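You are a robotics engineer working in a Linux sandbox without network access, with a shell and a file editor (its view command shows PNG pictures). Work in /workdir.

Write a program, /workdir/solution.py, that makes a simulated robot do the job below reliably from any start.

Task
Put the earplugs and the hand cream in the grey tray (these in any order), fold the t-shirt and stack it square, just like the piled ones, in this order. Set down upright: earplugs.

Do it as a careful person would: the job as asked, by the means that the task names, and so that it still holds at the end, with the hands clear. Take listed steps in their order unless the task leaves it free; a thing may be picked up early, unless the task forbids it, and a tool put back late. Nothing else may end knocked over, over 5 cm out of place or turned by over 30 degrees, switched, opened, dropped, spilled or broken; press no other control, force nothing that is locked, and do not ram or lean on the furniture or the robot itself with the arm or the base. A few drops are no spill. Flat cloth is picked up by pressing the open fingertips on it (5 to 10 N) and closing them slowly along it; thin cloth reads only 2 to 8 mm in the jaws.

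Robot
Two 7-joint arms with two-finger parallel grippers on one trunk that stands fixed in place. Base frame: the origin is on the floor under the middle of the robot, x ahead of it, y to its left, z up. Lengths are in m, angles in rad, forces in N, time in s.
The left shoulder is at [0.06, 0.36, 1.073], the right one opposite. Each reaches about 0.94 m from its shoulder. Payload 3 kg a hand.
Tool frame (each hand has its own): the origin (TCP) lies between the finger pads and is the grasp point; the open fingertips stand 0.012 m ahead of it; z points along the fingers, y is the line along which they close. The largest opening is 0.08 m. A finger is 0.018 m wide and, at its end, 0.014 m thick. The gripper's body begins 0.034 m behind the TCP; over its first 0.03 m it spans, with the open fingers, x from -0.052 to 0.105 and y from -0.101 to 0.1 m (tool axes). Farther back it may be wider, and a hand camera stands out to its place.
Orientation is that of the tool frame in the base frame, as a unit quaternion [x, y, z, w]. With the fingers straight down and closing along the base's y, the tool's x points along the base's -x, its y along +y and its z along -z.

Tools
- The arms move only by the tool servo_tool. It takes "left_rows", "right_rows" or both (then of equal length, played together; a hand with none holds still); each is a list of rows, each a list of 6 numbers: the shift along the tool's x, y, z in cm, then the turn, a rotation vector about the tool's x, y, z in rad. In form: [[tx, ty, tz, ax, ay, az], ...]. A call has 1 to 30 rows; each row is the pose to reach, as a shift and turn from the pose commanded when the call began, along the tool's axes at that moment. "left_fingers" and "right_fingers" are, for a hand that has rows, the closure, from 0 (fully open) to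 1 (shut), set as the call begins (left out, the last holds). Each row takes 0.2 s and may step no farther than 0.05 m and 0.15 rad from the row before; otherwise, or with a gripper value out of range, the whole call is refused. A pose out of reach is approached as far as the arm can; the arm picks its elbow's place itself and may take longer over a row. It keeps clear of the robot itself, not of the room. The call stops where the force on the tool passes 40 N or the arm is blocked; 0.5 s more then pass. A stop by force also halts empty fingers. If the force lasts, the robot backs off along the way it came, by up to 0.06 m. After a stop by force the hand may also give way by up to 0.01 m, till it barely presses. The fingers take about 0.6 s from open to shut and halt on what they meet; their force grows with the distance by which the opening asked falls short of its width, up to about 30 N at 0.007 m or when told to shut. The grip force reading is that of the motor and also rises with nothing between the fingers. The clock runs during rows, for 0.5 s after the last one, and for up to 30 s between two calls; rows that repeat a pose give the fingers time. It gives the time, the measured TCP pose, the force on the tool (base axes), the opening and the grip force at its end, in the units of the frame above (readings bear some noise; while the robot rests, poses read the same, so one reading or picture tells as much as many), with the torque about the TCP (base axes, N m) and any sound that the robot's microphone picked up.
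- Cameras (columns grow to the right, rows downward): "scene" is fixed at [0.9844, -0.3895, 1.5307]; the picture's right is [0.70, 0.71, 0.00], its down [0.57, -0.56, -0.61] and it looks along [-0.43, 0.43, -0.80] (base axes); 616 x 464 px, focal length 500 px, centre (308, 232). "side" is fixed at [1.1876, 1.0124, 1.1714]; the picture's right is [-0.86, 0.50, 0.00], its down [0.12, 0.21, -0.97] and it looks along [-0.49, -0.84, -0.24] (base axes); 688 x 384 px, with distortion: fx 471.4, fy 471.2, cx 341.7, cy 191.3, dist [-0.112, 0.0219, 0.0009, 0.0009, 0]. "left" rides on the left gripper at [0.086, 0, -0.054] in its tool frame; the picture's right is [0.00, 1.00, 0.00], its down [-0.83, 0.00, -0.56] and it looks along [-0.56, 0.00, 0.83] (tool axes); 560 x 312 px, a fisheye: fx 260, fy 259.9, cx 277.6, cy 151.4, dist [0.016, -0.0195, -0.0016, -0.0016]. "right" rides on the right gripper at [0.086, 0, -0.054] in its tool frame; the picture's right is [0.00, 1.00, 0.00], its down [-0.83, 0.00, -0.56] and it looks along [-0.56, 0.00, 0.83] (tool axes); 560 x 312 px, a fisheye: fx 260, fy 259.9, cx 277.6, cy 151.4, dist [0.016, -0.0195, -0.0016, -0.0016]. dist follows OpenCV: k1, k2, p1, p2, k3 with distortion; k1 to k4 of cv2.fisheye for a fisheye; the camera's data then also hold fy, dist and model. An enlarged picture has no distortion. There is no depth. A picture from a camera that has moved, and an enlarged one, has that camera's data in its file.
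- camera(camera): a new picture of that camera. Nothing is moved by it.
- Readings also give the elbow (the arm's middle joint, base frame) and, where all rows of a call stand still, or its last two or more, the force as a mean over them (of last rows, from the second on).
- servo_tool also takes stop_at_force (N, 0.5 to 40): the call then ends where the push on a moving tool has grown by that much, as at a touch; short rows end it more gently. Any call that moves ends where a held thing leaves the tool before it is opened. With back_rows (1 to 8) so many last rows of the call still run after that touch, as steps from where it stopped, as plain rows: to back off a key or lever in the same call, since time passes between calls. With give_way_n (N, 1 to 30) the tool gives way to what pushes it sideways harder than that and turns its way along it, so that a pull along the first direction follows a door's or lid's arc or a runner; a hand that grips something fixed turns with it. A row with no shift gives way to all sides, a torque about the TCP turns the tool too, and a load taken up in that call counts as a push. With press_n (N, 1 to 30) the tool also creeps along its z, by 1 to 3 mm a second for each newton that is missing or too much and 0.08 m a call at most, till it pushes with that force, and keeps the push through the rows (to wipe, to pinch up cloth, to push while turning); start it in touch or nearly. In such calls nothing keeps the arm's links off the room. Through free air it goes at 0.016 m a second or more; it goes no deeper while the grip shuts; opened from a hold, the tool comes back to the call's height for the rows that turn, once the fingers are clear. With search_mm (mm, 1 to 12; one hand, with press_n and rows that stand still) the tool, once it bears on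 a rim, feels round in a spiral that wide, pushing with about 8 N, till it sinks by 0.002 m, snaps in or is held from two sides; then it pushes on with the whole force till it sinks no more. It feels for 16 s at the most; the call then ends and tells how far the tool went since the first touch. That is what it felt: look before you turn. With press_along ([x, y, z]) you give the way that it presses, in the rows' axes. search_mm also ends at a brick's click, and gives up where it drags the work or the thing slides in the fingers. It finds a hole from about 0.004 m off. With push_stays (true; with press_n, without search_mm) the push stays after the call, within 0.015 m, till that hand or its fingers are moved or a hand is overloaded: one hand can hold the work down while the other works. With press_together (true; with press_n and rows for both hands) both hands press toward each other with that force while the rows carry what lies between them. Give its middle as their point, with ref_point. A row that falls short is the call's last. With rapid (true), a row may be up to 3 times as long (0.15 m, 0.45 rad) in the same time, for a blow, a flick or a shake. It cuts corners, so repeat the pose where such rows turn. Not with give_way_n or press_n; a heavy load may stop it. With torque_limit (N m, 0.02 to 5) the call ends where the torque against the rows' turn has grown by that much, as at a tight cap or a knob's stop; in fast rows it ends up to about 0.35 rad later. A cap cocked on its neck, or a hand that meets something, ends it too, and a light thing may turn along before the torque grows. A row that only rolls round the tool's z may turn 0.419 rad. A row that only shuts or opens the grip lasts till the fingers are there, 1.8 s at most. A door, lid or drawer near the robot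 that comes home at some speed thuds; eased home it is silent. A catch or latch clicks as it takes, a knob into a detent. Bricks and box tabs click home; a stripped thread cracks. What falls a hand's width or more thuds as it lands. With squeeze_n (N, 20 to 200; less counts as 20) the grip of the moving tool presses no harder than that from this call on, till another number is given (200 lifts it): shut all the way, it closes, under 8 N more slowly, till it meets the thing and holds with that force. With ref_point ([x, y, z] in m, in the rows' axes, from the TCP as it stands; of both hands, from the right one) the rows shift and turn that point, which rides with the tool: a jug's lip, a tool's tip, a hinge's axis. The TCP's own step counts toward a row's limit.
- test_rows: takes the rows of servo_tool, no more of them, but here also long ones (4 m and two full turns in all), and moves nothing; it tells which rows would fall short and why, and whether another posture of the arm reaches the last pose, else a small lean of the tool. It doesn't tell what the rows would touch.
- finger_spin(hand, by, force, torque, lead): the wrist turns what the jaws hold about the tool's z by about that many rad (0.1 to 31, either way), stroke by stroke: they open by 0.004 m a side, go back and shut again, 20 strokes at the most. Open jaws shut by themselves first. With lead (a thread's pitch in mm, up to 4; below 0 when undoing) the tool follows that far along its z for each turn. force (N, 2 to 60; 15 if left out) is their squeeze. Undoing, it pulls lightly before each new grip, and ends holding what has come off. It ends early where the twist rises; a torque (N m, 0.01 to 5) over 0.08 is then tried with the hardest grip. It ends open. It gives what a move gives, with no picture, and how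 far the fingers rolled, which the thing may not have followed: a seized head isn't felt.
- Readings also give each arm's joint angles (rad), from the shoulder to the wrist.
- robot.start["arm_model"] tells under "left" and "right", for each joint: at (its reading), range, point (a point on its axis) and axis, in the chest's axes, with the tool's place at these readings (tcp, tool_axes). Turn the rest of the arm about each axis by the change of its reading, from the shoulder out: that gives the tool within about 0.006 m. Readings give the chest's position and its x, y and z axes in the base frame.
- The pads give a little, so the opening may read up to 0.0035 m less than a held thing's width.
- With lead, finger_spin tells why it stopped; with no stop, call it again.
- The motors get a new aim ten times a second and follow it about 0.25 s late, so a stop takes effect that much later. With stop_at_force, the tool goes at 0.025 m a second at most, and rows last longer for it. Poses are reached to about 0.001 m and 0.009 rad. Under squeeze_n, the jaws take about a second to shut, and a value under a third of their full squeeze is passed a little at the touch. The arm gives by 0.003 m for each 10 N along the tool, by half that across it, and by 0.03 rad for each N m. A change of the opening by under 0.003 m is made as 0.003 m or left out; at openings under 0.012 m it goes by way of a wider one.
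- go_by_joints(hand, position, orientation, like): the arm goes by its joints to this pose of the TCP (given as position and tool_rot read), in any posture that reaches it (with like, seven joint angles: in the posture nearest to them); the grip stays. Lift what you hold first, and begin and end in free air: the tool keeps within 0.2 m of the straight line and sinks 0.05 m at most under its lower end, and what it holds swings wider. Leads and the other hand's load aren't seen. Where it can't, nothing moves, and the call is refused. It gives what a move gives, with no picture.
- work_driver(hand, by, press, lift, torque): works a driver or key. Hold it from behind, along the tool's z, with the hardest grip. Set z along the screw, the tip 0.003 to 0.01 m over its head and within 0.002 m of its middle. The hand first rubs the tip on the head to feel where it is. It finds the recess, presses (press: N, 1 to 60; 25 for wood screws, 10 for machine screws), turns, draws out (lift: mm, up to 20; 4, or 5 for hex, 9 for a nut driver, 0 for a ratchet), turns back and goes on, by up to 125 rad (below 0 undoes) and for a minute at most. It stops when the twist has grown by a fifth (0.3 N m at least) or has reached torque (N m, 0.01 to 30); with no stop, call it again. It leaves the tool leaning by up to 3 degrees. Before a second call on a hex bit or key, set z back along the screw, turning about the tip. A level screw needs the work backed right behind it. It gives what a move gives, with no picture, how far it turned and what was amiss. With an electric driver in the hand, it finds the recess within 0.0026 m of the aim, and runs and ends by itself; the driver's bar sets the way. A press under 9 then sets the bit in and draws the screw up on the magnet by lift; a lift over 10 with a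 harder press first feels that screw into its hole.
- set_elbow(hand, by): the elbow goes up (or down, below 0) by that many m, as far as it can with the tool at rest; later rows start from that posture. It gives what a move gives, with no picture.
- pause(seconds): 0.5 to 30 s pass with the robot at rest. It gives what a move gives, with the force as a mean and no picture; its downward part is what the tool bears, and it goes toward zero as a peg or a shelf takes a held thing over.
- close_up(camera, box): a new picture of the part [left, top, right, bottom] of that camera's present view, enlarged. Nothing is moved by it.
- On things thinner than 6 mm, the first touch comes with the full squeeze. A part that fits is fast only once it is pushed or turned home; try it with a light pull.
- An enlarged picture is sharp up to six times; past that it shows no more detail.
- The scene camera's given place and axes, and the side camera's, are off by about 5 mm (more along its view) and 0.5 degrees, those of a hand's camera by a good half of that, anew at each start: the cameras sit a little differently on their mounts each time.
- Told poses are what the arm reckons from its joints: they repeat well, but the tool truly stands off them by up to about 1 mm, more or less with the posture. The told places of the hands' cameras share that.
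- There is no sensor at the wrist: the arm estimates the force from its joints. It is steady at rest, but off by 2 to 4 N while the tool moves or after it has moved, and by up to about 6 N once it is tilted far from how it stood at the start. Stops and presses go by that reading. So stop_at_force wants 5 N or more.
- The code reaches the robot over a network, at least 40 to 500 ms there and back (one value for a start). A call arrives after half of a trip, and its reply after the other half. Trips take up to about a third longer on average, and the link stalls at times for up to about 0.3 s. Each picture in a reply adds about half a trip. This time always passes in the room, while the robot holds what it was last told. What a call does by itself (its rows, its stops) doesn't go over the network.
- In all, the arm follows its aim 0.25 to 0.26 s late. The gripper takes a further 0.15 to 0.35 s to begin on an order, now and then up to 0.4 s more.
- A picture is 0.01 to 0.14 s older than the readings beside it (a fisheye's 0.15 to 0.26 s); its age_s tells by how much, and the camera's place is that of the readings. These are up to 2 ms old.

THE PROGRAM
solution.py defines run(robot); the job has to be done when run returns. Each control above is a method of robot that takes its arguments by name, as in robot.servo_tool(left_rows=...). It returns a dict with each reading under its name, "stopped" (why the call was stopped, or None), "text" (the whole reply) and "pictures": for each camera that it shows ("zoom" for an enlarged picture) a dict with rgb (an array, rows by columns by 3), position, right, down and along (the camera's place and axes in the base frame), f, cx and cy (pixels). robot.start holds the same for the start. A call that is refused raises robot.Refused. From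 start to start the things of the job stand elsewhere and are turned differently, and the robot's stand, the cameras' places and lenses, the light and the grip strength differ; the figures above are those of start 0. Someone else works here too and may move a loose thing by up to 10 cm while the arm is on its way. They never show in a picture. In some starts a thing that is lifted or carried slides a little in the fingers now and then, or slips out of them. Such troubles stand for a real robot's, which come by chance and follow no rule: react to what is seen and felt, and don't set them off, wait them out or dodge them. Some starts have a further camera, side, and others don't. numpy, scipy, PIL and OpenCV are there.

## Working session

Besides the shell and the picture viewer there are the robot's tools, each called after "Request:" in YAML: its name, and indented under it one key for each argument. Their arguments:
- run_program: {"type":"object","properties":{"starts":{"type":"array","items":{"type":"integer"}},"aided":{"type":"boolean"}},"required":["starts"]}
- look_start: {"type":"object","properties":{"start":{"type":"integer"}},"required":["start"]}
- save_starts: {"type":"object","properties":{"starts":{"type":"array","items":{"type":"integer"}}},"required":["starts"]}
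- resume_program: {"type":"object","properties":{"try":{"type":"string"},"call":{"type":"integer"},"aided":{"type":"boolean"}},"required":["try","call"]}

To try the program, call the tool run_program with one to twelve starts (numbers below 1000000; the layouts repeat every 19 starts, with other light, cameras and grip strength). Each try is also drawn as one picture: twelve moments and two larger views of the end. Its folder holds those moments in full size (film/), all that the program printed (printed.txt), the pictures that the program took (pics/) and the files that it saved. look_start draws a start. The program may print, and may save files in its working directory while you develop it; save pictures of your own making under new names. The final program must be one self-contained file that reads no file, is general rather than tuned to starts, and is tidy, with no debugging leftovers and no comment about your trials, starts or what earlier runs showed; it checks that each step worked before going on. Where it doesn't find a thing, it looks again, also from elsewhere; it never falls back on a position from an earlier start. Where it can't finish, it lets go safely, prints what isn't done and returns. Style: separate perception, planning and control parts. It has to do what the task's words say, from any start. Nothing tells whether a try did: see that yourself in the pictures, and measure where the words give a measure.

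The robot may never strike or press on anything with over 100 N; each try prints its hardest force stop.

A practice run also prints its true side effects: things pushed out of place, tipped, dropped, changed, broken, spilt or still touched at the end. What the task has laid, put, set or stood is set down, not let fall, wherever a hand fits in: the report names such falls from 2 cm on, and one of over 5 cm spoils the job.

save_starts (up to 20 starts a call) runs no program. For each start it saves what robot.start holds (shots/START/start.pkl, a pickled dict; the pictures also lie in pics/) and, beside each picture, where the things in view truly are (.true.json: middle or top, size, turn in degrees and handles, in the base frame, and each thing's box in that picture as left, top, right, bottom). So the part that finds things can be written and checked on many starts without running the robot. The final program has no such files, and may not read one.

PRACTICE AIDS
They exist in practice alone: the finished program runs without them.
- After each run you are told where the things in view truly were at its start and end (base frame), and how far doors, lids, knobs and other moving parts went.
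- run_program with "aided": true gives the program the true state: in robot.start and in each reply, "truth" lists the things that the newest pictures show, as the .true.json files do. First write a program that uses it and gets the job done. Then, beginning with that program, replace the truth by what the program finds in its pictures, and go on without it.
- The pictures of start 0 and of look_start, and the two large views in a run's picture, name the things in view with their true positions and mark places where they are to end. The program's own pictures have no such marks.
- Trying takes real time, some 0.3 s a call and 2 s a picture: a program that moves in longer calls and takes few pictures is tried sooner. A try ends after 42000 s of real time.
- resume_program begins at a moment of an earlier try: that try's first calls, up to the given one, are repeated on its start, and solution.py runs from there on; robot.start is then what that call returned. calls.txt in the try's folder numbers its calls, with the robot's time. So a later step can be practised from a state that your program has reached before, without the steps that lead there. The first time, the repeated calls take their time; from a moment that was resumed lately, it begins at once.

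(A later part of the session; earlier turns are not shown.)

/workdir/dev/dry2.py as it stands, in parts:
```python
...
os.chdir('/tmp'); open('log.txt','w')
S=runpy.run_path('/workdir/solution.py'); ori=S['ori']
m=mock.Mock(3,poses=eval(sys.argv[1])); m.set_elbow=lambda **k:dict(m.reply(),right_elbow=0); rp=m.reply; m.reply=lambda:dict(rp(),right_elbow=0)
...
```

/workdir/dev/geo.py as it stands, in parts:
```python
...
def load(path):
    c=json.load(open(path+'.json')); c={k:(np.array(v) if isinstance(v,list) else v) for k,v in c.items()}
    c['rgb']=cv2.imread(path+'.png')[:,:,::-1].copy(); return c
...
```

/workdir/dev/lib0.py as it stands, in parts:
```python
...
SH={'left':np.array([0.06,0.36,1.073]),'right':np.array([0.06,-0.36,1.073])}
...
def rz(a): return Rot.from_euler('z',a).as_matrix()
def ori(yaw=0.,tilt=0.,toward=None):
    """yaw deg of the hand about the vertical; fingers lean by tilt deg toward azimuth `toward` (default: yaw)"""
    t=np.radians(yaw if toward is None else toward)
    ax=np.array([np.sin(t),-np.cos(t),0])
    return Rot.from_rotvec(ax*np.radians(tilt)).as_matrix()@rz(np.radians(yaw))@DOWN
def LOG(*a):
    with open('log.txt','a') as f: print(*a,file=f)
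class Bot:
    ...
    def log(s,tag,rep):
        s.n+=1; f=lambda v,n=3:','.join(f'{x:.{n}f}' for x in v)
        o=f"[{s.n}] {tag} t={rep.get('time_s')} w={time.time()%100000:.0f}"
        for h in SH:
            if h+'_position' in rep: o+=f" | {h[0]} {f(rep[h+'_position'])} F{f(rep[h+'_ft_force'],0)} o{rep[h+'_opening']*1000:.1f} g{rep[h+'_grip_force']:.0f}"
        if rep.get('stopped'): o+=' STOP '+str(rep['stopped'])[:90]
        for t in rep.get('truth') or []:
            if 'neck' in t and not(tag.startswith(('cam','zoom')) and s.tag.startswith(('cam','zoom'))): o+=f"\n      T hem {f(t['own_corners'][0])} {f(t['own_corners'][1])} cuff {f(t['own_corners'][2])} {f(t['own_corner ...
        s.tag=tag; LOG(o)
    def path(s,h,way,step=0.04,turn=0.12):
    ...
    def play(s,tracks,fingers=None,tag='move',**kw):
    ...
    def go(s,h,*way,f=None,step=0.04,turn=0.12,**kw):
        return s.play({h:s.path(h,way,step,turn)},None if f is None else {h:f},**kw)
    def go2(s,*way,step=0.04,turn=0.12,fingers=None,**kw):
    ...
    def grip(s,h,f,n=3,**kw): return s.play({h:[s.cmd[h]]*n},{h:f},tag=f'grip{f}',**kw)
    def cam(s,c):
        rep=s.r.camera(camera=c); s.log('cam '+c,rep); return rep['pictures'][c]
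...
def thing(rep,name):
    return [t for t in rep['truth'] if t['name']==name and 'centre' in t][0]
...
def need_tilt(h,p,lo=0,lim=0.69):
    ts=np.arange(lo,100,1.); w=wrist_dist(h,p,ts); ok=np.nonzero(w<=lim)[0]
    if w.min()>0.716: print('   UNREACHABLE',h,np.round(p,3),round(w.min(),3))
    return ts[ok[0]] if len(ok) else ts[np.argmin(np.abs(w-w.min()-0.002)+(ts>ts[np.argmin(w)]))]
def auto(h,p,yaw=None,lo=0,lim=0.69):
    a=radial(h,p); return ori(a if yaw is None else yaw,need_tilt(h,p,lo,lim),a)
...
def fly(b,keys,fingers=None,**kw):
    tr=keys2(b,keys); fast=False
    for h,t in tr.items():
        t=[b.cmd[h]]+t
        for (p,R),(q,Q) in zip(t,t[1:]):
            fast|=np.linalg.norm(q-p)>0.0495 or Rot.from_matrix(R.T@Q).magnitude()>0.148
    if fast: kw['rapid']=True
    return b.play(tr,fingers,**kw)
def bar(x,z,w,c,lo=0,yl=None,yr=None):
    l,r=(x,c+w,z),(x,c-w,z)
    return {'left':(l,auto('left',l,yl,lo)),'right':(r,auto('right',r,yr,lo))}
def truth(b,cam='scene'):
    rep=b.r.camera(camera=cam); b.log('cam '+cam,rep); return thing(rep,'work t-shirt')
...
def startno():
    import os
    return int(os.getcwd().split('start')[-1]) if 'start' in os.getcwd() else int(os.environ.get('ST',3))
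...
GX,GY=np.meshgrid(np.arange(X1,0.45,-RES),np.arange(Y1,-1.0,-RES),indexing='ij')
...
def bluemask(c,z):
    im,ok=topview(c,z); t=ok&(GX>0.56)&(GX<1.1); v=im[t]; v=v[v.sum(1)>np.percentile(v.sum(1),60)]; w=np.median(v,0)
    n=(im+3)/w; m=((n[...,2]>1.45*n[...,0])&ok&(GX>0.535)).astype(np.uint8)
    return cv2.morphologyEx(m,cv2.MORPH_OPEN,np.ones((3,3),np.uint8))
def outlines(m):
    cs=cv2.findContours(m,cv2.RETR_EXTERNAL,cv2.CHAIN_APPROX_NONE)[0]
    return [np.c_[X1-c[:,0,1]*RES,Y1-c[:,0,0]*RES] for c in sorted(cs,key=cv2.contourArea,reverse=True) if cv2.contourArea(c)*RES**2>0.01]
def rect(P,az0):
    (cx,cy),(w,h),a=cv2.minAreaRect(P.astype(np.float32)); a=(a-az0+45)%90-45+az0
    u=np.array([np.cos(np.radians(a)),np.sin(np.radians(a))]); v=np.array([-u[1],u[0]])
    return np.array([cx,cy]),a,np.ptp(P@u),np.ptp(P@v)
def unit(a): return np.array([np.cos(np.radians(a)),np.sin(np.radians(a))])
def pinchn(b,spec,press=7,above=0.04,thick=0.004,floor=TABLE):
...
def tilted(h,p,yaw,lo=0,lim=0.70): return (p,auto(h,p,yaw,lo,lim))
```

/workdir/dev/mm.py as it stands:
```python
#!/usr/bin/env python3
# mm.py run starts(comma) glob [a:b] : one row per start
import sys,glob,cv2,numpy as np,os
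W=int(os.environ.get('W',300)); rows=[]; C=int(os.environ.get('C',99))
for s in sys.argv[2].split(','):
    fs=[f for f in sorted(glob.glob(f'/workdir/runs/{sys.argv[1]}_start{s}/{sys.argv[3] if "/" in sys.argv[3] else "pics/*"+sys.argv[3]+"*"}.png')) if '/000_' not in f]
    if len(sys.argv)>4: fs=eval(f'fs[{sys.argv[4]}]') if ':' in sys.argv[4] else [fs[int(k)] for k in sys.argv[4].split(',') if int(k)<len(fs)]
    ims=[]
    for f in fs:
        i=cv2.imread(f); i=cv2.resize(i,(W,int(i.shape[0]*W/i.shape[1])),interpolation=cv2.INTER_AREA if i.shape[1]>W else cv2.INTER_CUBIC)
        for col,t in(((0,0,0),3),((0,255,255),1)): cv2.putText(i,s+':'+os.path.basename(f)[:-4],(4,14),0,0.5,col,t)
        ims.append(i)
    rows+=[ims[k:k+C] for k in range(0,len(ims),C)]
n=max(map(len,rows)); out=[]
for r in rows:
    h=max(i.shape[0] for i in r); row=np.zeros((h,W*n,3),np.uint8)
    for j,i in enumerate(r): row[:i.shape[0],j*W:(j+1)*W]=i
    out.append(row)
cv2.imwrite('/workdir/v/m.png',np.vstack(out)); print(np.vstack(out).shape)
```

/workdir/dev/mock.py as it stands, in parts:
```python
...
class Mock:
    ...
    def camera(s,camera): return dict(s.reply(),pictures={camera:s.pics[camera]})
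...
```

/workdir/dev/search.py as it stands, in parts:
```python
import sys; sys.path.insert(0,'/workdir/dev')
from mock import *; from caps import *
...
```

```bash
cd /workdir; for s in 3 6 9 10 14 18; do echo == $s; grep "pile\|press\|drag\|turn\|push\|off" runs/022_start$s/log.txt | sed 's/ w=.*| r / r /' | cut -c1-150; done; W=330 python3 dev/mm.py 022 3,6,9,10,14,18 right
```

```text
== 3
pile [ 0.808 -0.71 ] [6.582 0.351 0.278]
[5] press t=9.6 r 0.709,-0.722,0.789 F-2,0,3 o80.0 g0
[6] drag t=12.0 r 0.709,-0.803,0.788 F1,1,0 o80.0 g0
pile [ 0.803 -0.751] [11.768  0.351  0.276]
[11] press t=21.4 r 0.803,-0.751,0.800 F3,-1,6 o79.7 g0
[12] drag t=23.2 r 0.756,-0.751,0.799 F4,-0,9 o79.7 g0
[13] turn t=25.6 r 0.753,-0.750,0.799 F2,1,7 o80.0 g0
pile [ 0.739 -0.757] [17.819  0.347  0.273]
== 6
pile [ 0.788 -0.712] [0.    0.348 0.276]
[5] press t=10.6 r 0.688,-0.712,0.789 F-1,-0,4 o79.9 g0
[6] drag t=13.0 r 0.689,-0.791,0.789 F1,3,6 o79.9 g0
pile [ 0.789 -0.771] [0.546 0.348 0.272]
[11] press t=23.2 r 0.790,-0.773,0.798 F-3,-2,7 o79.9 g0
[12] drag t=25.2 r 0.746,-0.773,0.797 F4,-2,12 o79.8 g0
[13] turn t=27.9 r 0.744,-0.771,0.797 F3,0,10 o79.8 g0
pile [ 0.727 -0.778] [8.13  0.348 0.272]
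== 9
pile [ 0.804 -0.725] [2.726 0.351 0.278]
[5] press t=10.3 r 0.704,-0.730,0.788 F0,1,10 o79.9 g0
[6] drag t=12.6 r 0.705,-0.808,0.788 F-1,6,13 o79.7 g0
pile [ 0.804 -0.798] [3.814 0.352 0.276]
[11] press t=21.6 r 0.802,-0.799,0.803 F-1,-1,17 o79.6 g0
[12] drag t=23.5 r 0.760,-0.801,0.802 F10,0,24 o79.4 g0
[13] turn t=25.9 r 0.757,-0.799,0.803 F9,1,20 o79.2 g0
   right off by 0.0174 0.023 [-0.59, 0.326, 0.031, 1.344, -0.028, 1.464, -0.572] : [[1.0, -0.0001, -0.0001], [0.0001, 1.0, 0.0], [0.0001, 0.0, 1.0]]
pile [ 0.738 -0.804] [7.431 0.351 0.276]
== 10
pile [ 0.781 -0.717] [-8.13   0.35   0.278]
[5] press t=10.0 r 0.683,-0.703,0.789 F-2,1,7 o80.1 g0 STOP stopped in row 4 (right hand): the force on the tool passed its limit at 40 N (the reading
[6] drag t=12.1 r 0.687,-0.781,0.788 F-0,7,19 o79.8 g0
   right off by 0.0122 0.010 [-0.372, 0.375, -0.267, 1.271, 0.096, 1.515, -0.621] stops so far: 1, the hardest at 40 N
pile [ 0.781 -0.789] [-7.595  0.351  0.276]
[11] press t=21.9 r 0.787,-0.791,0.795 F-5,2,14 o79.8 g0
[12] drag t=23.7 r 0.747,-0.792,0.794 F9,-0,25 o79.8 g0
[13] turn t=26.1 r 0.745,-0.792,0.794 F8,1,25 o79.3 g0
   right off by 0.0220 0.027 [-0.463, 0.312, -0.117, 1.375, 0.012, 1.442, -0.583] stops so far: 1, the hardest at 40 N
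pile [ 0.714 -0.792] [-4.236  0.346  0.273]
== 14
pile [ 0.794 -0.737] [4.764 0.354 0.279]
[4] push t=10.8 r 0.657,-0.748,0.760 F-7,-3,5 o79.9 g0
pile [ 0.839 -0.725] [7.125 0.352 0.279]
[10] push t=22.4 r 0.727,-0.839,0.757 F-2,-3,-1 o0.0 g28
pile [ 0.883 -0.703] [14.036  0.351  0.276]
== 18
pile [ 0.742 -0.709] [0.    0.356 0.282]
[4] push t=8.2 r 0.604,-0.708,0.776 F-1,1,-0 o79.9 g0
pile [ 0.771 -0.706] [1.685 0.37  0.282]
[10] push t=19.3 r 0.639,-0.810,0.775 F-2,1,-0 o0.0 g22
pile [ 0.791 -0.697] [3.013 0.377 0.286]
(1098, 990, 3)
```

```bash
cd /workdir; ls runs | tail -7
```

```text
021_start3
022_start10
022_start14
022_start18
022_start3
022_start6
022_start9
```

View /workdir/v/m.png

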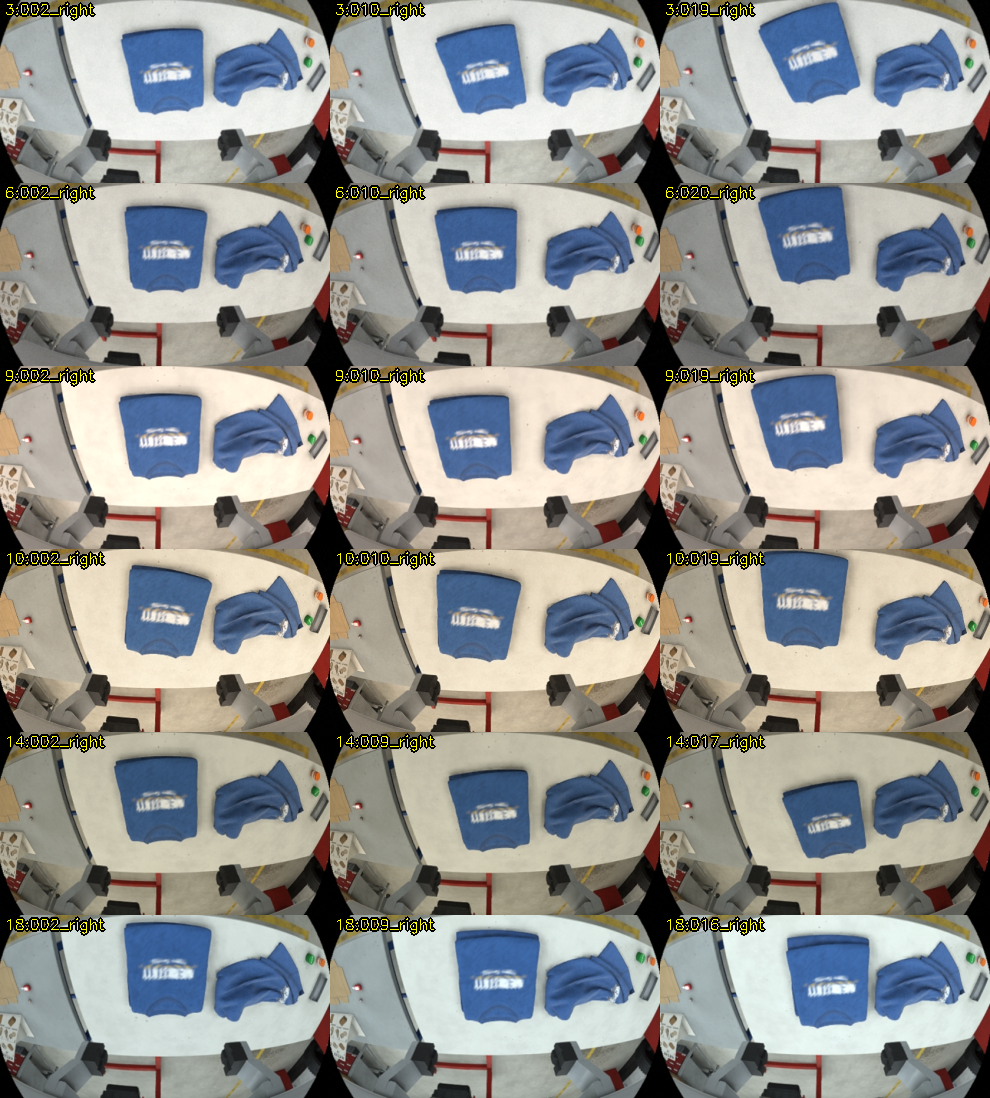

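```bash
cd /workdir; cat >> dev/lib0.py <<'E'
def bar2(x,z,w,c,lo=0): return bar(x,z,w,c,lo,-90,90)
def still(hs=SH): return {h:(None,None) for h in hs}
def letgo(b,hs,opening=0.04,up=(0,0,0.08)):
    fly(b,[(1,'l',still(hs))],{h:1-opening/0.08 for h in hs},tag='open')
    fly(b,[(2,'l',{h:(b.cmd[h][0]+up,None) for h in hs})],tag='up')
def seepile(b,p,ymax=-0.1,az=0):
    fly(b,[(10,'s',{'right':(p,ori(0))})],{'right':0})
    m=bluemask(b.cam('right'),0.778); P=[rect(P,az) for P in outlines(m)]; p=min(P,key=lambda r:r[0][1]); LOG('pile',np.round(p[0],3),np.round(p[1:],3)); return p
def pressdrag(b,h,track,N=8,z=0.791,f=0):
    """track: list of (xy,yaw)"""
    p,a=track[0]; b.go(h,((*p,z+0.05),ori(a)),step=0.048,turn=0.145,f=f); b.go(h,((*p,z+0.012),None),((*p,z+0.003),None),step=0.03)
    b.play({h:[b.cmd[h]]*3},press_n=N,tag='press'); z=b.cmd[h][0][2]
    b.go(h,*[((*p,z),ori(a)) for p,a in track[1:]],step=0.025,press_n=N,tag='drag')
    b.go(h,(b.cmd[h][0]+[0,0,0.08],None),step=0.045)
def jars2(b):
    b.go2((((0.58,0.12,1.1),ori(0)),((0.62,-0.64,1.2),ori(0))),step=0.048,fingers={'left':0,'right':0})
    pile=[rect(P,0) for P in outlines(bluemask(b.cam('right'),0.778))]; pile=min(pile,key=lambda r:r[0][1]); LOG('pile',pile)
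    s=b.r.camera(camera='left'); sy=thing(s,'work t-shirt')['centre'][1]
    tr=[t for t in s['truth'] if t['name']=='grey tray'][0]; c=np.array(tr.get('centre',tr.get('top')))[:2]; a=(tr['yaw']+180)%180-90; n=unit(a+90)
    D=(0.42-c[1])/n[1]; R=ori(a+90,15)
    b.go('left',((*(c-n*0.085),0.86),R),((*(c-n*0.085),0.76),R),f=0.1,step=0.045)
    b.go('left',((*(c+n*(D-0.061)),0.76),R),step=0.02,tag='tray'); b.go('left',((*(c+n*(D-0.08)),0.86),R),f=0)
    b.go('left',((0.62,0.3,1.05),ori(0)),step=0.048)
    tr=[t for t in b.r.camera(camera='left')['truth'] if t['name']=='grey tray'][0]; LOG('tray',c,a,'->',tr)
    c=np.r_[np.array(tr.get('centre',tr.get('top')))[:2],0]; a=(tr['yaw']+180)%180-90; ax=np.r_[unit(a),0]
    for name,off,yaw,zg,w in(('hand cream',0.03,a+90 if a<0 else a-90,0.762,0.052),('earplugs',-0.042,a,0.778,0.045)):
        p=np.array(thing(s,name)['centre']); R=ori(yaw)
        b.go('left',((p[0],p[1],0.88),R),f=0,step=0.048)
        for k in range(3):
            try: q=np.array(thing(b.r.camera(camera='left'),name)['centre'])
            except IndexError: q=np.array(thing(b.r.camera(camera='scene'),name)['centre'])
            moved=np.linalg.norm(q-p)>0.004; p=q
            if moved: LOG('moved',name,q); b.go('left',((p[0],p[1],0.88),R))
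            else: break
        b.go('left',((p[0],p[1],zg+0.035),R)); b.go('left',((p[0],p[1],zg),R),stop_at_force=8,step=0.01)
        b.grip('left',1-(w-0.005)/0.08,n=1)
        q=c+ax*off; R=auto('left',(q[0],q[1],zg),yaw,lim=0.705)
        b.go('left',((p[0],p[1],0.85),None),((q[0],q[1],0.85),R),((q[0],q[1],zg+0.012),R))
        b.go('left',((q[0],q[1],zg),R),stop_at_force=5,step=0.005)
        b.grip('left',1-(w+0.01)/0.08,n=1)
        b.go('left',((q[0],q[1],0.88),R))
    return pile,sy
E
cat > dev/e17.py <<'E'
def pair(c,az,w,z,lo=0):
    l=(*(np.array(c)+unit(az)*w),z); r=(*(np.array(c)-unit(az)*w),z)
    return {'left':tilted('left',l,az-180,lo),'right':tilted('right',r,az,lo)}
def look(b,c,x=0.56,z=1.1):
    fly(b,[(9,'s',{'left':((x,c+0.17,z),ori(0,0)),'right':((x,c-0.17,z),ori(0,0))})],{'left':0,'right':0})
    return b.cam('right'),truth(b,'left')
def run(robot):
    b=Bot(robot); V=[3,0,4,1,6,5].index(startno())
    pile,sy=jars2(b); d=sy+0.291
    # cuffs
    b.play({'left':b.path('left',[((0.55,0.1+d,0.95),ori(-32,12))],0.048)},{'left':0.5})
    pinchn(b,{'right':((0.672,-0.328+d),ori(-12,0),0.04)},thick=0.008,above=0.06)
    b.go('right',((0.68,-0.38+d,0.85),ori(-12,30,toward=80)),step=0.048)
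    pinchn(b,{'left':((0.622,-0.232+d),ori(-32,12),0.04)})
    c=-0.06
    b.go2((((0.62,-0.10+d,1.0),ori(-35,30)),((0.66,-0.40+d,1.0),ori(10,30))),
          (((0.62,c+0.22,1.25),ori(-25,45)),((0.62,c-0.30,1.25),ori(0,45))),
          (((0.56,c+0.35,1.40),ori(-15,55)),((0.56,c-0.35,1.40),ori(-5,55))),step=0.048)
    w=0.35
    fly(b,[(3,'l',bar(0.49,1.33,w,c,45)),(5,'l',bar(0.49,1.10,w,c,30)),(8,'l',bar(0.84,0.98,w,c,30)),(3,'l',bar(0.89,1.07,w,c,40)),(6,'l',bar(0.87,0.80,0.30,c,22))])
    letgo(b,SH,0.06)
    _,t=look(b,c)
    # hem
    K=sorted([np.array(k[:2]) for k in t['own_corners'][:2]],key=lambda k:-k[1]); u=(K[0]-K[1])/np.linalg.norm(K[0]-K[1]); n=np.array([u[1],-u[0]]); a=np.degrees(np.arctan2(n[1],n[0]))
    L=K[0]-u*0.02+n*0.032; R=K[1]+u*0.02+n*0.032
    pinchn(b,{'left':(L,ori(a-90,0),0.04),'right':(R,ori(a+90,0),0.04)})
    w=np.linalg.norm(L-R)/2+0.003; c=-0.02
    B=lambda x,z,lo=0:bar2(x,z,w,c,lo)
    fly(b,[(7,'i',B(0.62,1.1,10)),(7,'o',B(0.58,1.46,40))])
    b.cam('scene')
    zt=(1.20,1.24,1.28)[V%3]
    fly(b,[(3,'s',B(0.48,1.42,35)),(6,'s',B(0.48,1.05,10)),(10,'s',B(0.86,zt,40))])
    b.cam('scene')
    fly(b,[(10,'s',B(0.86,0.80,15))])
    letgo(b,SH,0.05)
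    _,t=look(b,c)
    # shoulders
    N=np.array(t['neck'][:2]); w=(0.20,0.17)[V%2]; back=0.03+0.02+(w-0.19)*0.3; N[0]=max(N[0],0.525)
    pinchn(b,{'left':(N+[back,w],ori(-90,0),0.04),'right':(N+[back,-w],ori(90,0),0.04)})
    w+=0.003; c=0.04
    fly(b,[(7,'i',B(0.62,1.1,10)),(7,'o',B(0.58,1.44,40))])
    b.cam('scene')
    fly(b,[(3,'s',B(0.48,1.40,35)),(5,'s',B(0.48,1.08,10)),(9,'s',B(0.87,1.17,40)),(4,'s',B(0.885,1.03,35))])
    b.cam('scene'); b.cam('left')
    fly(b,[(7,'s',B(0.70,0.90,0))])
    b.cam('right'); t=truth(b,'left'); xh=np.mean([k[0] for k in t['own_corners'][:2]]); xs=max(xh+0.03+(w-0.135)*0.3-0.015,0.56)
    fly(b,[(5,'s',B(xs,0.79,0)),(2,'l',B(xs,0.768,0))])
    b.cam('scene')
    letgo(b,SH,0.045)
    pic,t=look(b,c)
    m=bluemask(pic,0.752); yL=c+0.135; xf=GX[(m>0)&(abs(GY-yL)<0.01)].max(); LOG('fold edge',xf,'hem',xh)
    # pile
    pc,pa,pl,pw=pile; g=pc-unit(pa)*0.09; goal=np.array([0.80,-0.73])
    fly(b,[(8,'s',{'right':((0.62,-0.5,1.0),ori(0))})])
    if np.linalg.norm(goal-pc)>0.05: pressdrag(b,'right',[(g,pa),(g+goal-pc,pa)],10); pc,pa,pl,pw=seepile(b,(0.62,-0.66,1.2))
    u,v=unit(pa),unit(pa+90); piv=pc+u*0.165+v*0.135; g=pc-u*0.135-v*0.105
    pressdrag(b,'right',[(piv+rz(np.radians(k))[:2,:2]@(g-piv),pa+39+k) for k in np.linspace(0,-90-pa,16)],8,f=0.75)
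    pc,pa,pl,pw=seepile(b,(0.60,-0.45,1.2),az=-90)
    goal=np.array([0.66,-0.40]); g=pc-[0.03,0]
    pressdrag(b,'right',[(g,0),(g+goal-pc,0)],10)
    pc,pa,pl,pw=seepile(b,(0.52,-0.42,1.2),az=-90)
    # side
    N=np.array([xf-0.022,yL]); S=np.array([xh+0.022,yL])
    fly(b,[(8,'i',{'left':((0.68,0.25,1.0),ori(-100,5,-20)),'right':((0.55,-0.15,1.1),ori(0,5,30))}),(7,'o',{'left':((*N,0.86),ori(-179,18,-20)),'right':((0.56,0.0,0.95),ori(0,15,40))})],{'left':0.5,'right':0.5})
    pinchn(b,{'left':(N,ori(-180,need_tilt('left',[*N,0.757],10,0.70),-20),0.04),'right':(S,ori(0,18,50),0.04)},thick=0.01)
    w=np.linalg.norm(N-S)/2+0.002; u=unit(pa); n=unit(pa+90); az=pa+180
    mid=pc-u*(pl/2-0.022-w); P=lambda s,z,lo=0:pair(mid+n*(s-pw/2),az,w,0.779+z,lo)
    fly(b,[(9,'i',pair((0.70,0.06),30,w,1.05,20)),(9,'o',pair((0.62,-0.15),85,w,1.38,35)),(7,'s',P(0.0,0.56,30))])
    b.cam('scene'); b.cam('left')
    zr=(0.25,0.27,0.23)[V//2]
    fly(b,[(12,'s',P(0.265,zr,20))]); b.cam('scene')
    fly(b,[(12,'s',P(0.005,0.04,0))]); b.cam('scene')
    letgo(b,SH,0.04,(-0.02,0,0.08))
    fly(b,[(9,'s',{'left':((0.5,0.2,1.1),ori(0,0)),'right':((0.52,pc[1],1.15),ori(0,0))})],{'left':0,'right':0})
    b.cam('scene'); b.cam('right'); LOG(b.r.camera(camera='right')['truth'])
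E
cat dev/lib0.py dev/e17.py > solution.py
cat > dev/dry.py <<'E'
import sys,json,glob,os; sys.path.insert(0,'/workdir/dev')
import mock,numpy as np,geo
os.chdir('/tmp'); open('log.txt','w')
for st in map(int,sys.argv[1:]):
    tr=[]; os.environ['ST']=str(st)
    for f in glob.glob(f'/workdir/shots/{st}/pics/*.true.json'): tr+=json.load(open(f))['things']
    for t in tr:
        if 'neck' in t: c=-0.05; t['own_corners']=[[0.58,c+0.23,0.74],[0.58,c-0.23,0.74]]+t['own_corners'][2:]; t['neck']=[0.58,c,0.74]
    m=mock.Mock(st,truth=tr); m.start['truth']=tr
    m.pics=dict(m.pics,right=geo.load(sorted(glob.glob(f'/workdir/runs/01[67]_start{st}/pics/*_right.png'))[1][:-4]))
    src=open('/workdir/solution.py').read()
    for a,b in eval(os.environ.get('SUB','[]')): assert a in src,a; src=src.replace(a,b)
    G={}; exec(src,G)
    try: G['run'](m)
    except Exception as e:
        import traceback; print(traceback.format_exc()[-400:])
    print(st,'t',round(m.t,1))
E
export SUB="[('xf=GX[(m>0)&(abs(GY-yL)<0.01)].max()','xf=0.885'),('seepile(b,(0.60,-0.45,1.2),az=-90)','(seepile(b,(0.60,-0.45,1.2)),(np.array([0.80,-0.42]),-90,0.345,0.272))[1]'),('seepile(b,(0.52,-0.42,1.2),az=-90)','(seepile(b,(0.52,-0.42,1.2)),(goal,-90,0.345,0.272))[1]')]"; python3 dev/dry.py 3 4
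```

```text
MOCK call 3: left short: row 15 [0.89  0.366 0.76 ] by 0.010 0.005 q=[ 0.1   1.53 -0.23  0.39 -0.01  1.12  1.2 ]
MOCK call 4: left short: row 1 [0.887 0.36  0.793] by 0.002 0.003 q=[ 0.11  1.47 -0.23  0.42 -0.01  1.15  1.2 ]
MOCK call 5: left short: row 10 [0.62 0.3  1.05] by 0.132 0.317 q=[ 0.22  1.22 -1.67  0.18  1.57  2.24  0.02]
MOCK call 6: left short: row 10 [0.71 0.01 0.88] by 0.041 0.098 q=[ 0.6   1.54 -1.59  0.18  1.57  1.7   1.52]
MOCK call 7: left short: row 3 [0.71  0.01  0.797] by 0.040 0.091 q=[ 0.6   1.66 -1.56  0.18  1.57  1.57  1.52]
MOCK call 8: left short: row 4 [0.71  0.01  0.762] by 0.037 0.083 q=[ 0.59  1.67 -1.08  0.18  1.1   1.47  1.53]
MOCK call 9: left short: row 1 [0.71  0.01  0.762] by 0.037 0.083 q=[ 0.59  1.66 -1.01  0.18  1.03  1.47  1.53]
MOCK call 10: left short: row 11 [0.826 0.173 0.774] by 0.006 0.014 q=[ 0.35  1.7  -1.52  0.18  1.54  1.43  1.27]
MOCK call 11: left short: row 3 [0.826 0.173 0.762] by 0.005 0.011 q=[ 0.35  1.71 -1.49  0.18  1.52  1.41  1.27]
MOCK call 12: left short: row 1 [0.826 0.173 0.762] by 0.005 0.011 q=[ 0.35  1.71 -1.49  0.18  1.52  1.41  1.27]
MOCK call 13: left short: row 3 [0.826 0.173 0.88 ] by 0.010 0.024 q=[ 0.35  1.55 -1.56  0.18  1.55  1.6   1.27]
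MOCK call 14: left short: row 14 [ 0.603 -0.047  0.88 ] by 0.079 0.194 q=[ 0.75  1.53 -1.6   0.18  1.57  1.81  0.1 ]
MOCK call 15: left short: row 2 [ 0.603 -0.047  0.813] by 0.079 0.190 q=[ 0.75  1.64 -1.58  0.18  1.57  1.7   0.1 ]
MOCK call 16: left short: row 4 [ 0.603 -0.047  0.778] by 0.077 0.183 q=[ 0.75  1.66 -1.3   0.18  1.31  1.61  0.1 ]
MOCK call 17: left short: row 1 [ 0.603 -0.047  0.778] by 0.077 0.183 q=[ 0.74  1.66 -1.23  0.18  1.24  1.61  0.1 ]
MOCK call 18: left short: row 12 [0.762 0.206 0.79 ] by 0.052 0.121 q=[ 0.32  1.67 -1.56  0.18  1.57  1.59 -0.33]
MOCK call 19: left short: row 3 [0.762 0.206 0.778] by 0.052 0.119 q=[ 0.32  1.66 -1.24  0.18  1.25  1.54 -0.32]
MOCK call 20: left short: row 1 [0.762 0.206 0.778] by 0.052 0.119 q=[ 0.31  1.65 -1.17  0.18  1.18  1.54 -0.32]
MOCK call 21: left short: row 3 [0.762 0.206 0.88 ] by 0.053 0.130 q=[ 0.32  1.54 -1.59  0.18  1.57  1.74 -0.33]
MOCK call 22: left short: row 6 [0.55 0.1  0.95] by 0.182 0.457 q=[ 0.58  1.38 -1.6   0.18  1.57  2.01 -0.19]
MOCK call 28: left short: row 11 [ 0.62  -0.231  0.758] by 0.010 0.019 q=[ 0.89  1.68 -0.71  0.18  0.68  1.14  0.23]
MOCK call 29: left short: row 3 [ 0.62  -0.231  0.758] by 0.010 0.019 q=[ 0.87  1.67 -0.5   0.17  0.46  1.13  0.25]
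MOCK call 30: left short: row 3 [ 0.62  -0.231  0.758] by 0.010 0.019 q=[ 0.85  1.66 -0.29  0.17  0.25  1.13  0.26]
MOCK call 31: left short: row 1 [ 0.62  -0.231  0.758] by 0.010 0.019 q=[ 0.85  1.66 -0.22  0.17  0.17  1.13  0.27]
MOCK call 32: left short: row 20 [0.56 0.29 1.4 ] by 0.163 0.410 q=[ 0.46  0.58 -1.5   0.17  1.2   1.96 -0.09]
MOCK call 32: close: row 5 0.022 ('hand', 'hand')
MOCK call 33: left short: row 25 [0.87 0.24 0.8 ] by 0.708 0.051 q=[0.11 0.58 0.04 0.17 0.03 2.01 0.  ]
MOCK call 34: left short: row 1 [0.87 0.24 0.8 ] by 0.708 0.051 q=[0.11 0.58 0.02 0.17 0.05 2.01 0.  ]
MOCK call 35: left short: row 2 [0.87 0.24 0.88] by 0.635 0.074 q=[ 0.22  0.57 -0.2   0.17  0.07  2.01 -0.02]
MOCK call 36: left short: row 9 [0.56 0.11 1.1 ] by 0.381 0.407 q=[ 0.49  0.57  0.03  0.17 -0.12  2.    0.44]
MOCK call 37: left short: row 15 [0.612 0.16  0.756] by 0.723 0.407 q=[ 0.38  0.57  0.01  0.17 -0.11  2.   -1.24]
MOCK call 38: left short: row 3 [0.612 0.16  0.756] by 0.723 0.407 q=[ 0.38  0.57  0.01  0.17 -0.11  2.   -1.24]
MOCK call 39: left short: row 3 [0.612 0.16  0.756] by 0.723 0.407 q=[ 0.38  0.57  0.01  0.17 -0.11  2.   -1.24]
MOCK call 40: left short: row 1 [0.612 0.16  0.756] by 0.723 0.407 q=[ 0.38  0.57  0.01  0.17 -0.11  2.   -1.24]
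MOCK call 41: left short: row 14 [0.58  0.193 1.46 ] by 0.072 0.180 q=[ 0.14  0.62  1.75  0.17 -1.57  2.01 -1.19]
MOCK call 42: left short: row 19 [0.86  0.193 1.2  ] by 0.040 0.079 q=[ 0.1   1.2   1.6   0.16 -1.58  1.32 -1.3 ]
MOCK call 43: left short: row 10 [0.86  0.193 0.8  ] by 0.020 0.036 q=[ 0.11  1.69  1.47  0.16 -1.51  1.21 -1.29]
MOCK call 44: left short: row 1 [0.86  0.193 0.8  ] by 0.020 0.036 q=[ 0.11  1.69  1.4   0.16 -1.44  1.2  -1.3 ]
MOCK call 45: left short: row 2 [0.86  0.193 0.88 ] by 0.024 0.048 q=[ 0.11  1.58  1.56  0.16 -1.57  1.34 -1.3 ]
MOCK call 46: left short: row 9 [0.56 0.15 1.1 ] by 0.132 0.310 q=[ 0.29  1.13  1.68  0.16 -1.57  2.33  0.49]
MOCK call 47: left short: row 15 [0.633 0.15  0.756] by 0.119 0.287 q=[ 0.27  1.68  1.05  0.16 -1.05  1.66 -1.16]
MOCK call 48: left short: row 3 [0.633 0.15  0.756] by 0.119 0.287 q=[ 0.28  1.67  0.84  0.16 -0.84  1.65 -1.17]
MOCK call 49: left short: row 3 [0.633 0.15  0.756] by 0.119 0.287 q=[ 0.29  1.66  0.63  0.16 -0.63  1.64 -1.18]
MOCK call 50: left short: row 1 [0.633 0.15  0.756] by 0.119 0.287 q=[ 0.3   1.65  0.56  0.16 -0.56  1.64 -1.18]
MOCK call 51: left short: row 14 [0.58  0.243 1.44 ] by 0.087 0.217 q=[ 0.05  0.62  1.74  0.16 -1.57  2.05 -1.28]
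MOCK call 52: left short: row 21 [0.885 0.243 1.03 ] by 0.050 0.089 q=[ 0.04  1.43  1.56  0.16 -1.58  1.19 -1.36]
MOCK call 53: left short: row 7 [0.7   0.243 0.9  ] by 0.095 0.237 q=[ 0.09  1.49  1.6   0.16 -1.58  1.89 -1.32]
MOCK call 54: left short: row 7 [0.615 0.243 0.768] by 0.147 0.361 q=[ 0.12  1.68  1.24  0.16 -1.24  1.77 -1.3 ]
MOCK call 55: left short: row 1 [0.615 0.243 0.768] by 0.147 0.361 q=[ 0.12  1.68  1.17  0.16 -1.17  1.76 -1.3 ]
MOCK call 56: left short: row 2 [0.615 0.243 0.848] by 0.150 0.374 q=[ 0.11  1.57  1.6   0.16 -1.58  1.95 -1.3 ]
MOCK call 57: left short: row 9 [0.56 0.21 1.1 ] by 0.145 0.335 q=[ 0.18  1.12  1.66  0.16 -1.55  2.37  0.38]
MOCK call 71: left short: row 15 [0.863 0.175 0.86 ] by 0.025 0.047 q=[ 0.12  1.63  1.59  0.16 -1.57  1.25 -2.85]
MOCK call 72: left short: row 8 [0.86  0.176 0.764] by 0.012 0.021 q=[ 0.17  1.68  0.57  0.16 -0.55  1.09 -2.9 ]
MOCK call 72: close: row 4 0.036 ('fore', 'hand')
MOCK call 73: left short: row 3 [0.86  0.176 0.764] by 0.012 0.021 q=[ 0.19  1.68  0.36  0.16 -0.33  1.08 -2.91]
MOCK call 73: close: row 3 0.034 ('fore', 'wrist')
MOCK call 74: left short: row 3 [0.86  0.176 0.764] by 0.012 0.021 q=[ 0.21  1.67  0.14  0.16 -0.11  1.08 -2.93]
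MOCK call 74: close: row 3 0.031 ('fore', 'wrist')
MOCK call 75: left short: row 1 [0.86  0.176 0.764] by 0.012 0.021 q=[ 0.21  1.67  0.07  0.16 -0.04  1.08 -2.93]
MOCK call 75: close: row 1 0.030 ('fore', 'wrist')
MOCK call 76: left short: row 25 [ 0.524 -0.25   1.339] by 0.007 0.017 q=[ 0.81  0.97  1.6   0.15 -1.53  1.61 -0.59]
MOCK call 76: close: row 1 0.036 ('fore', 'wrist')
   UNREACHABLE left [ 0.789 -0.25   1.029] 0.723
MOCK call 77: left short: row 12 [ 0.789 -0.25   1.029] by 0.009 0.000 q=[ 0.7   1.35 -0.    0.43  0.    0.35 -0.87]
MOCK call 78: left short: row 12 [ 0.529 -0.25   0.819] by 0.023 0.053 q=[ 0.72  1.63  1.56  0.33 -1.57  1.56 -0.52]
MOCK call 79: left short: row 1 [ 0.529 -0.25   0.819] by 0.023 0.053 q=[ 0.72  1.63  1.56  0.33 -1.57  1.56 -0.52]
MOCK call 80: left short: row 2 [ 0.509 -0.25   0.899] by 0.031 0.075 q=[ 0.74  1.52  1.6   0.33 -1.57  1.7  -0.5 ]
MOCK call 81: left short: row 9 [0.5 0.2 1.1] by 0.239 0.785 q=[ 0.67  1.14  0.86  0.32 -1.3   2.41  0.48]
3 t 172.5
MOCK call 2: left limit: row 18 q=[ 0.4   0.8  -0.21  1.74 -0.13  0.72  2.08]
MOCK call 3: left limit: row 5 q=[ 0.22  0.74 -0.16  1.86 -0.25  0.63  2.03]
   UNREACHABLE left [ 0.789 -0.25   1.049] 0.722
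MOCK call 83: left short: row 12 [ 0.789 -0.25   1.049] by 0.008 0.000 q=[ 0.7   1.28 -0.    0.52  0.    0.31 -0.88]
MOCK call 84: left short: row 1 [ 0.785 -0.25   1.045] by 0.006 0.000 q=[ 0.7   1.27 -0.01  0.53  0.    0.33 -0.87]
4 t 183.3
```

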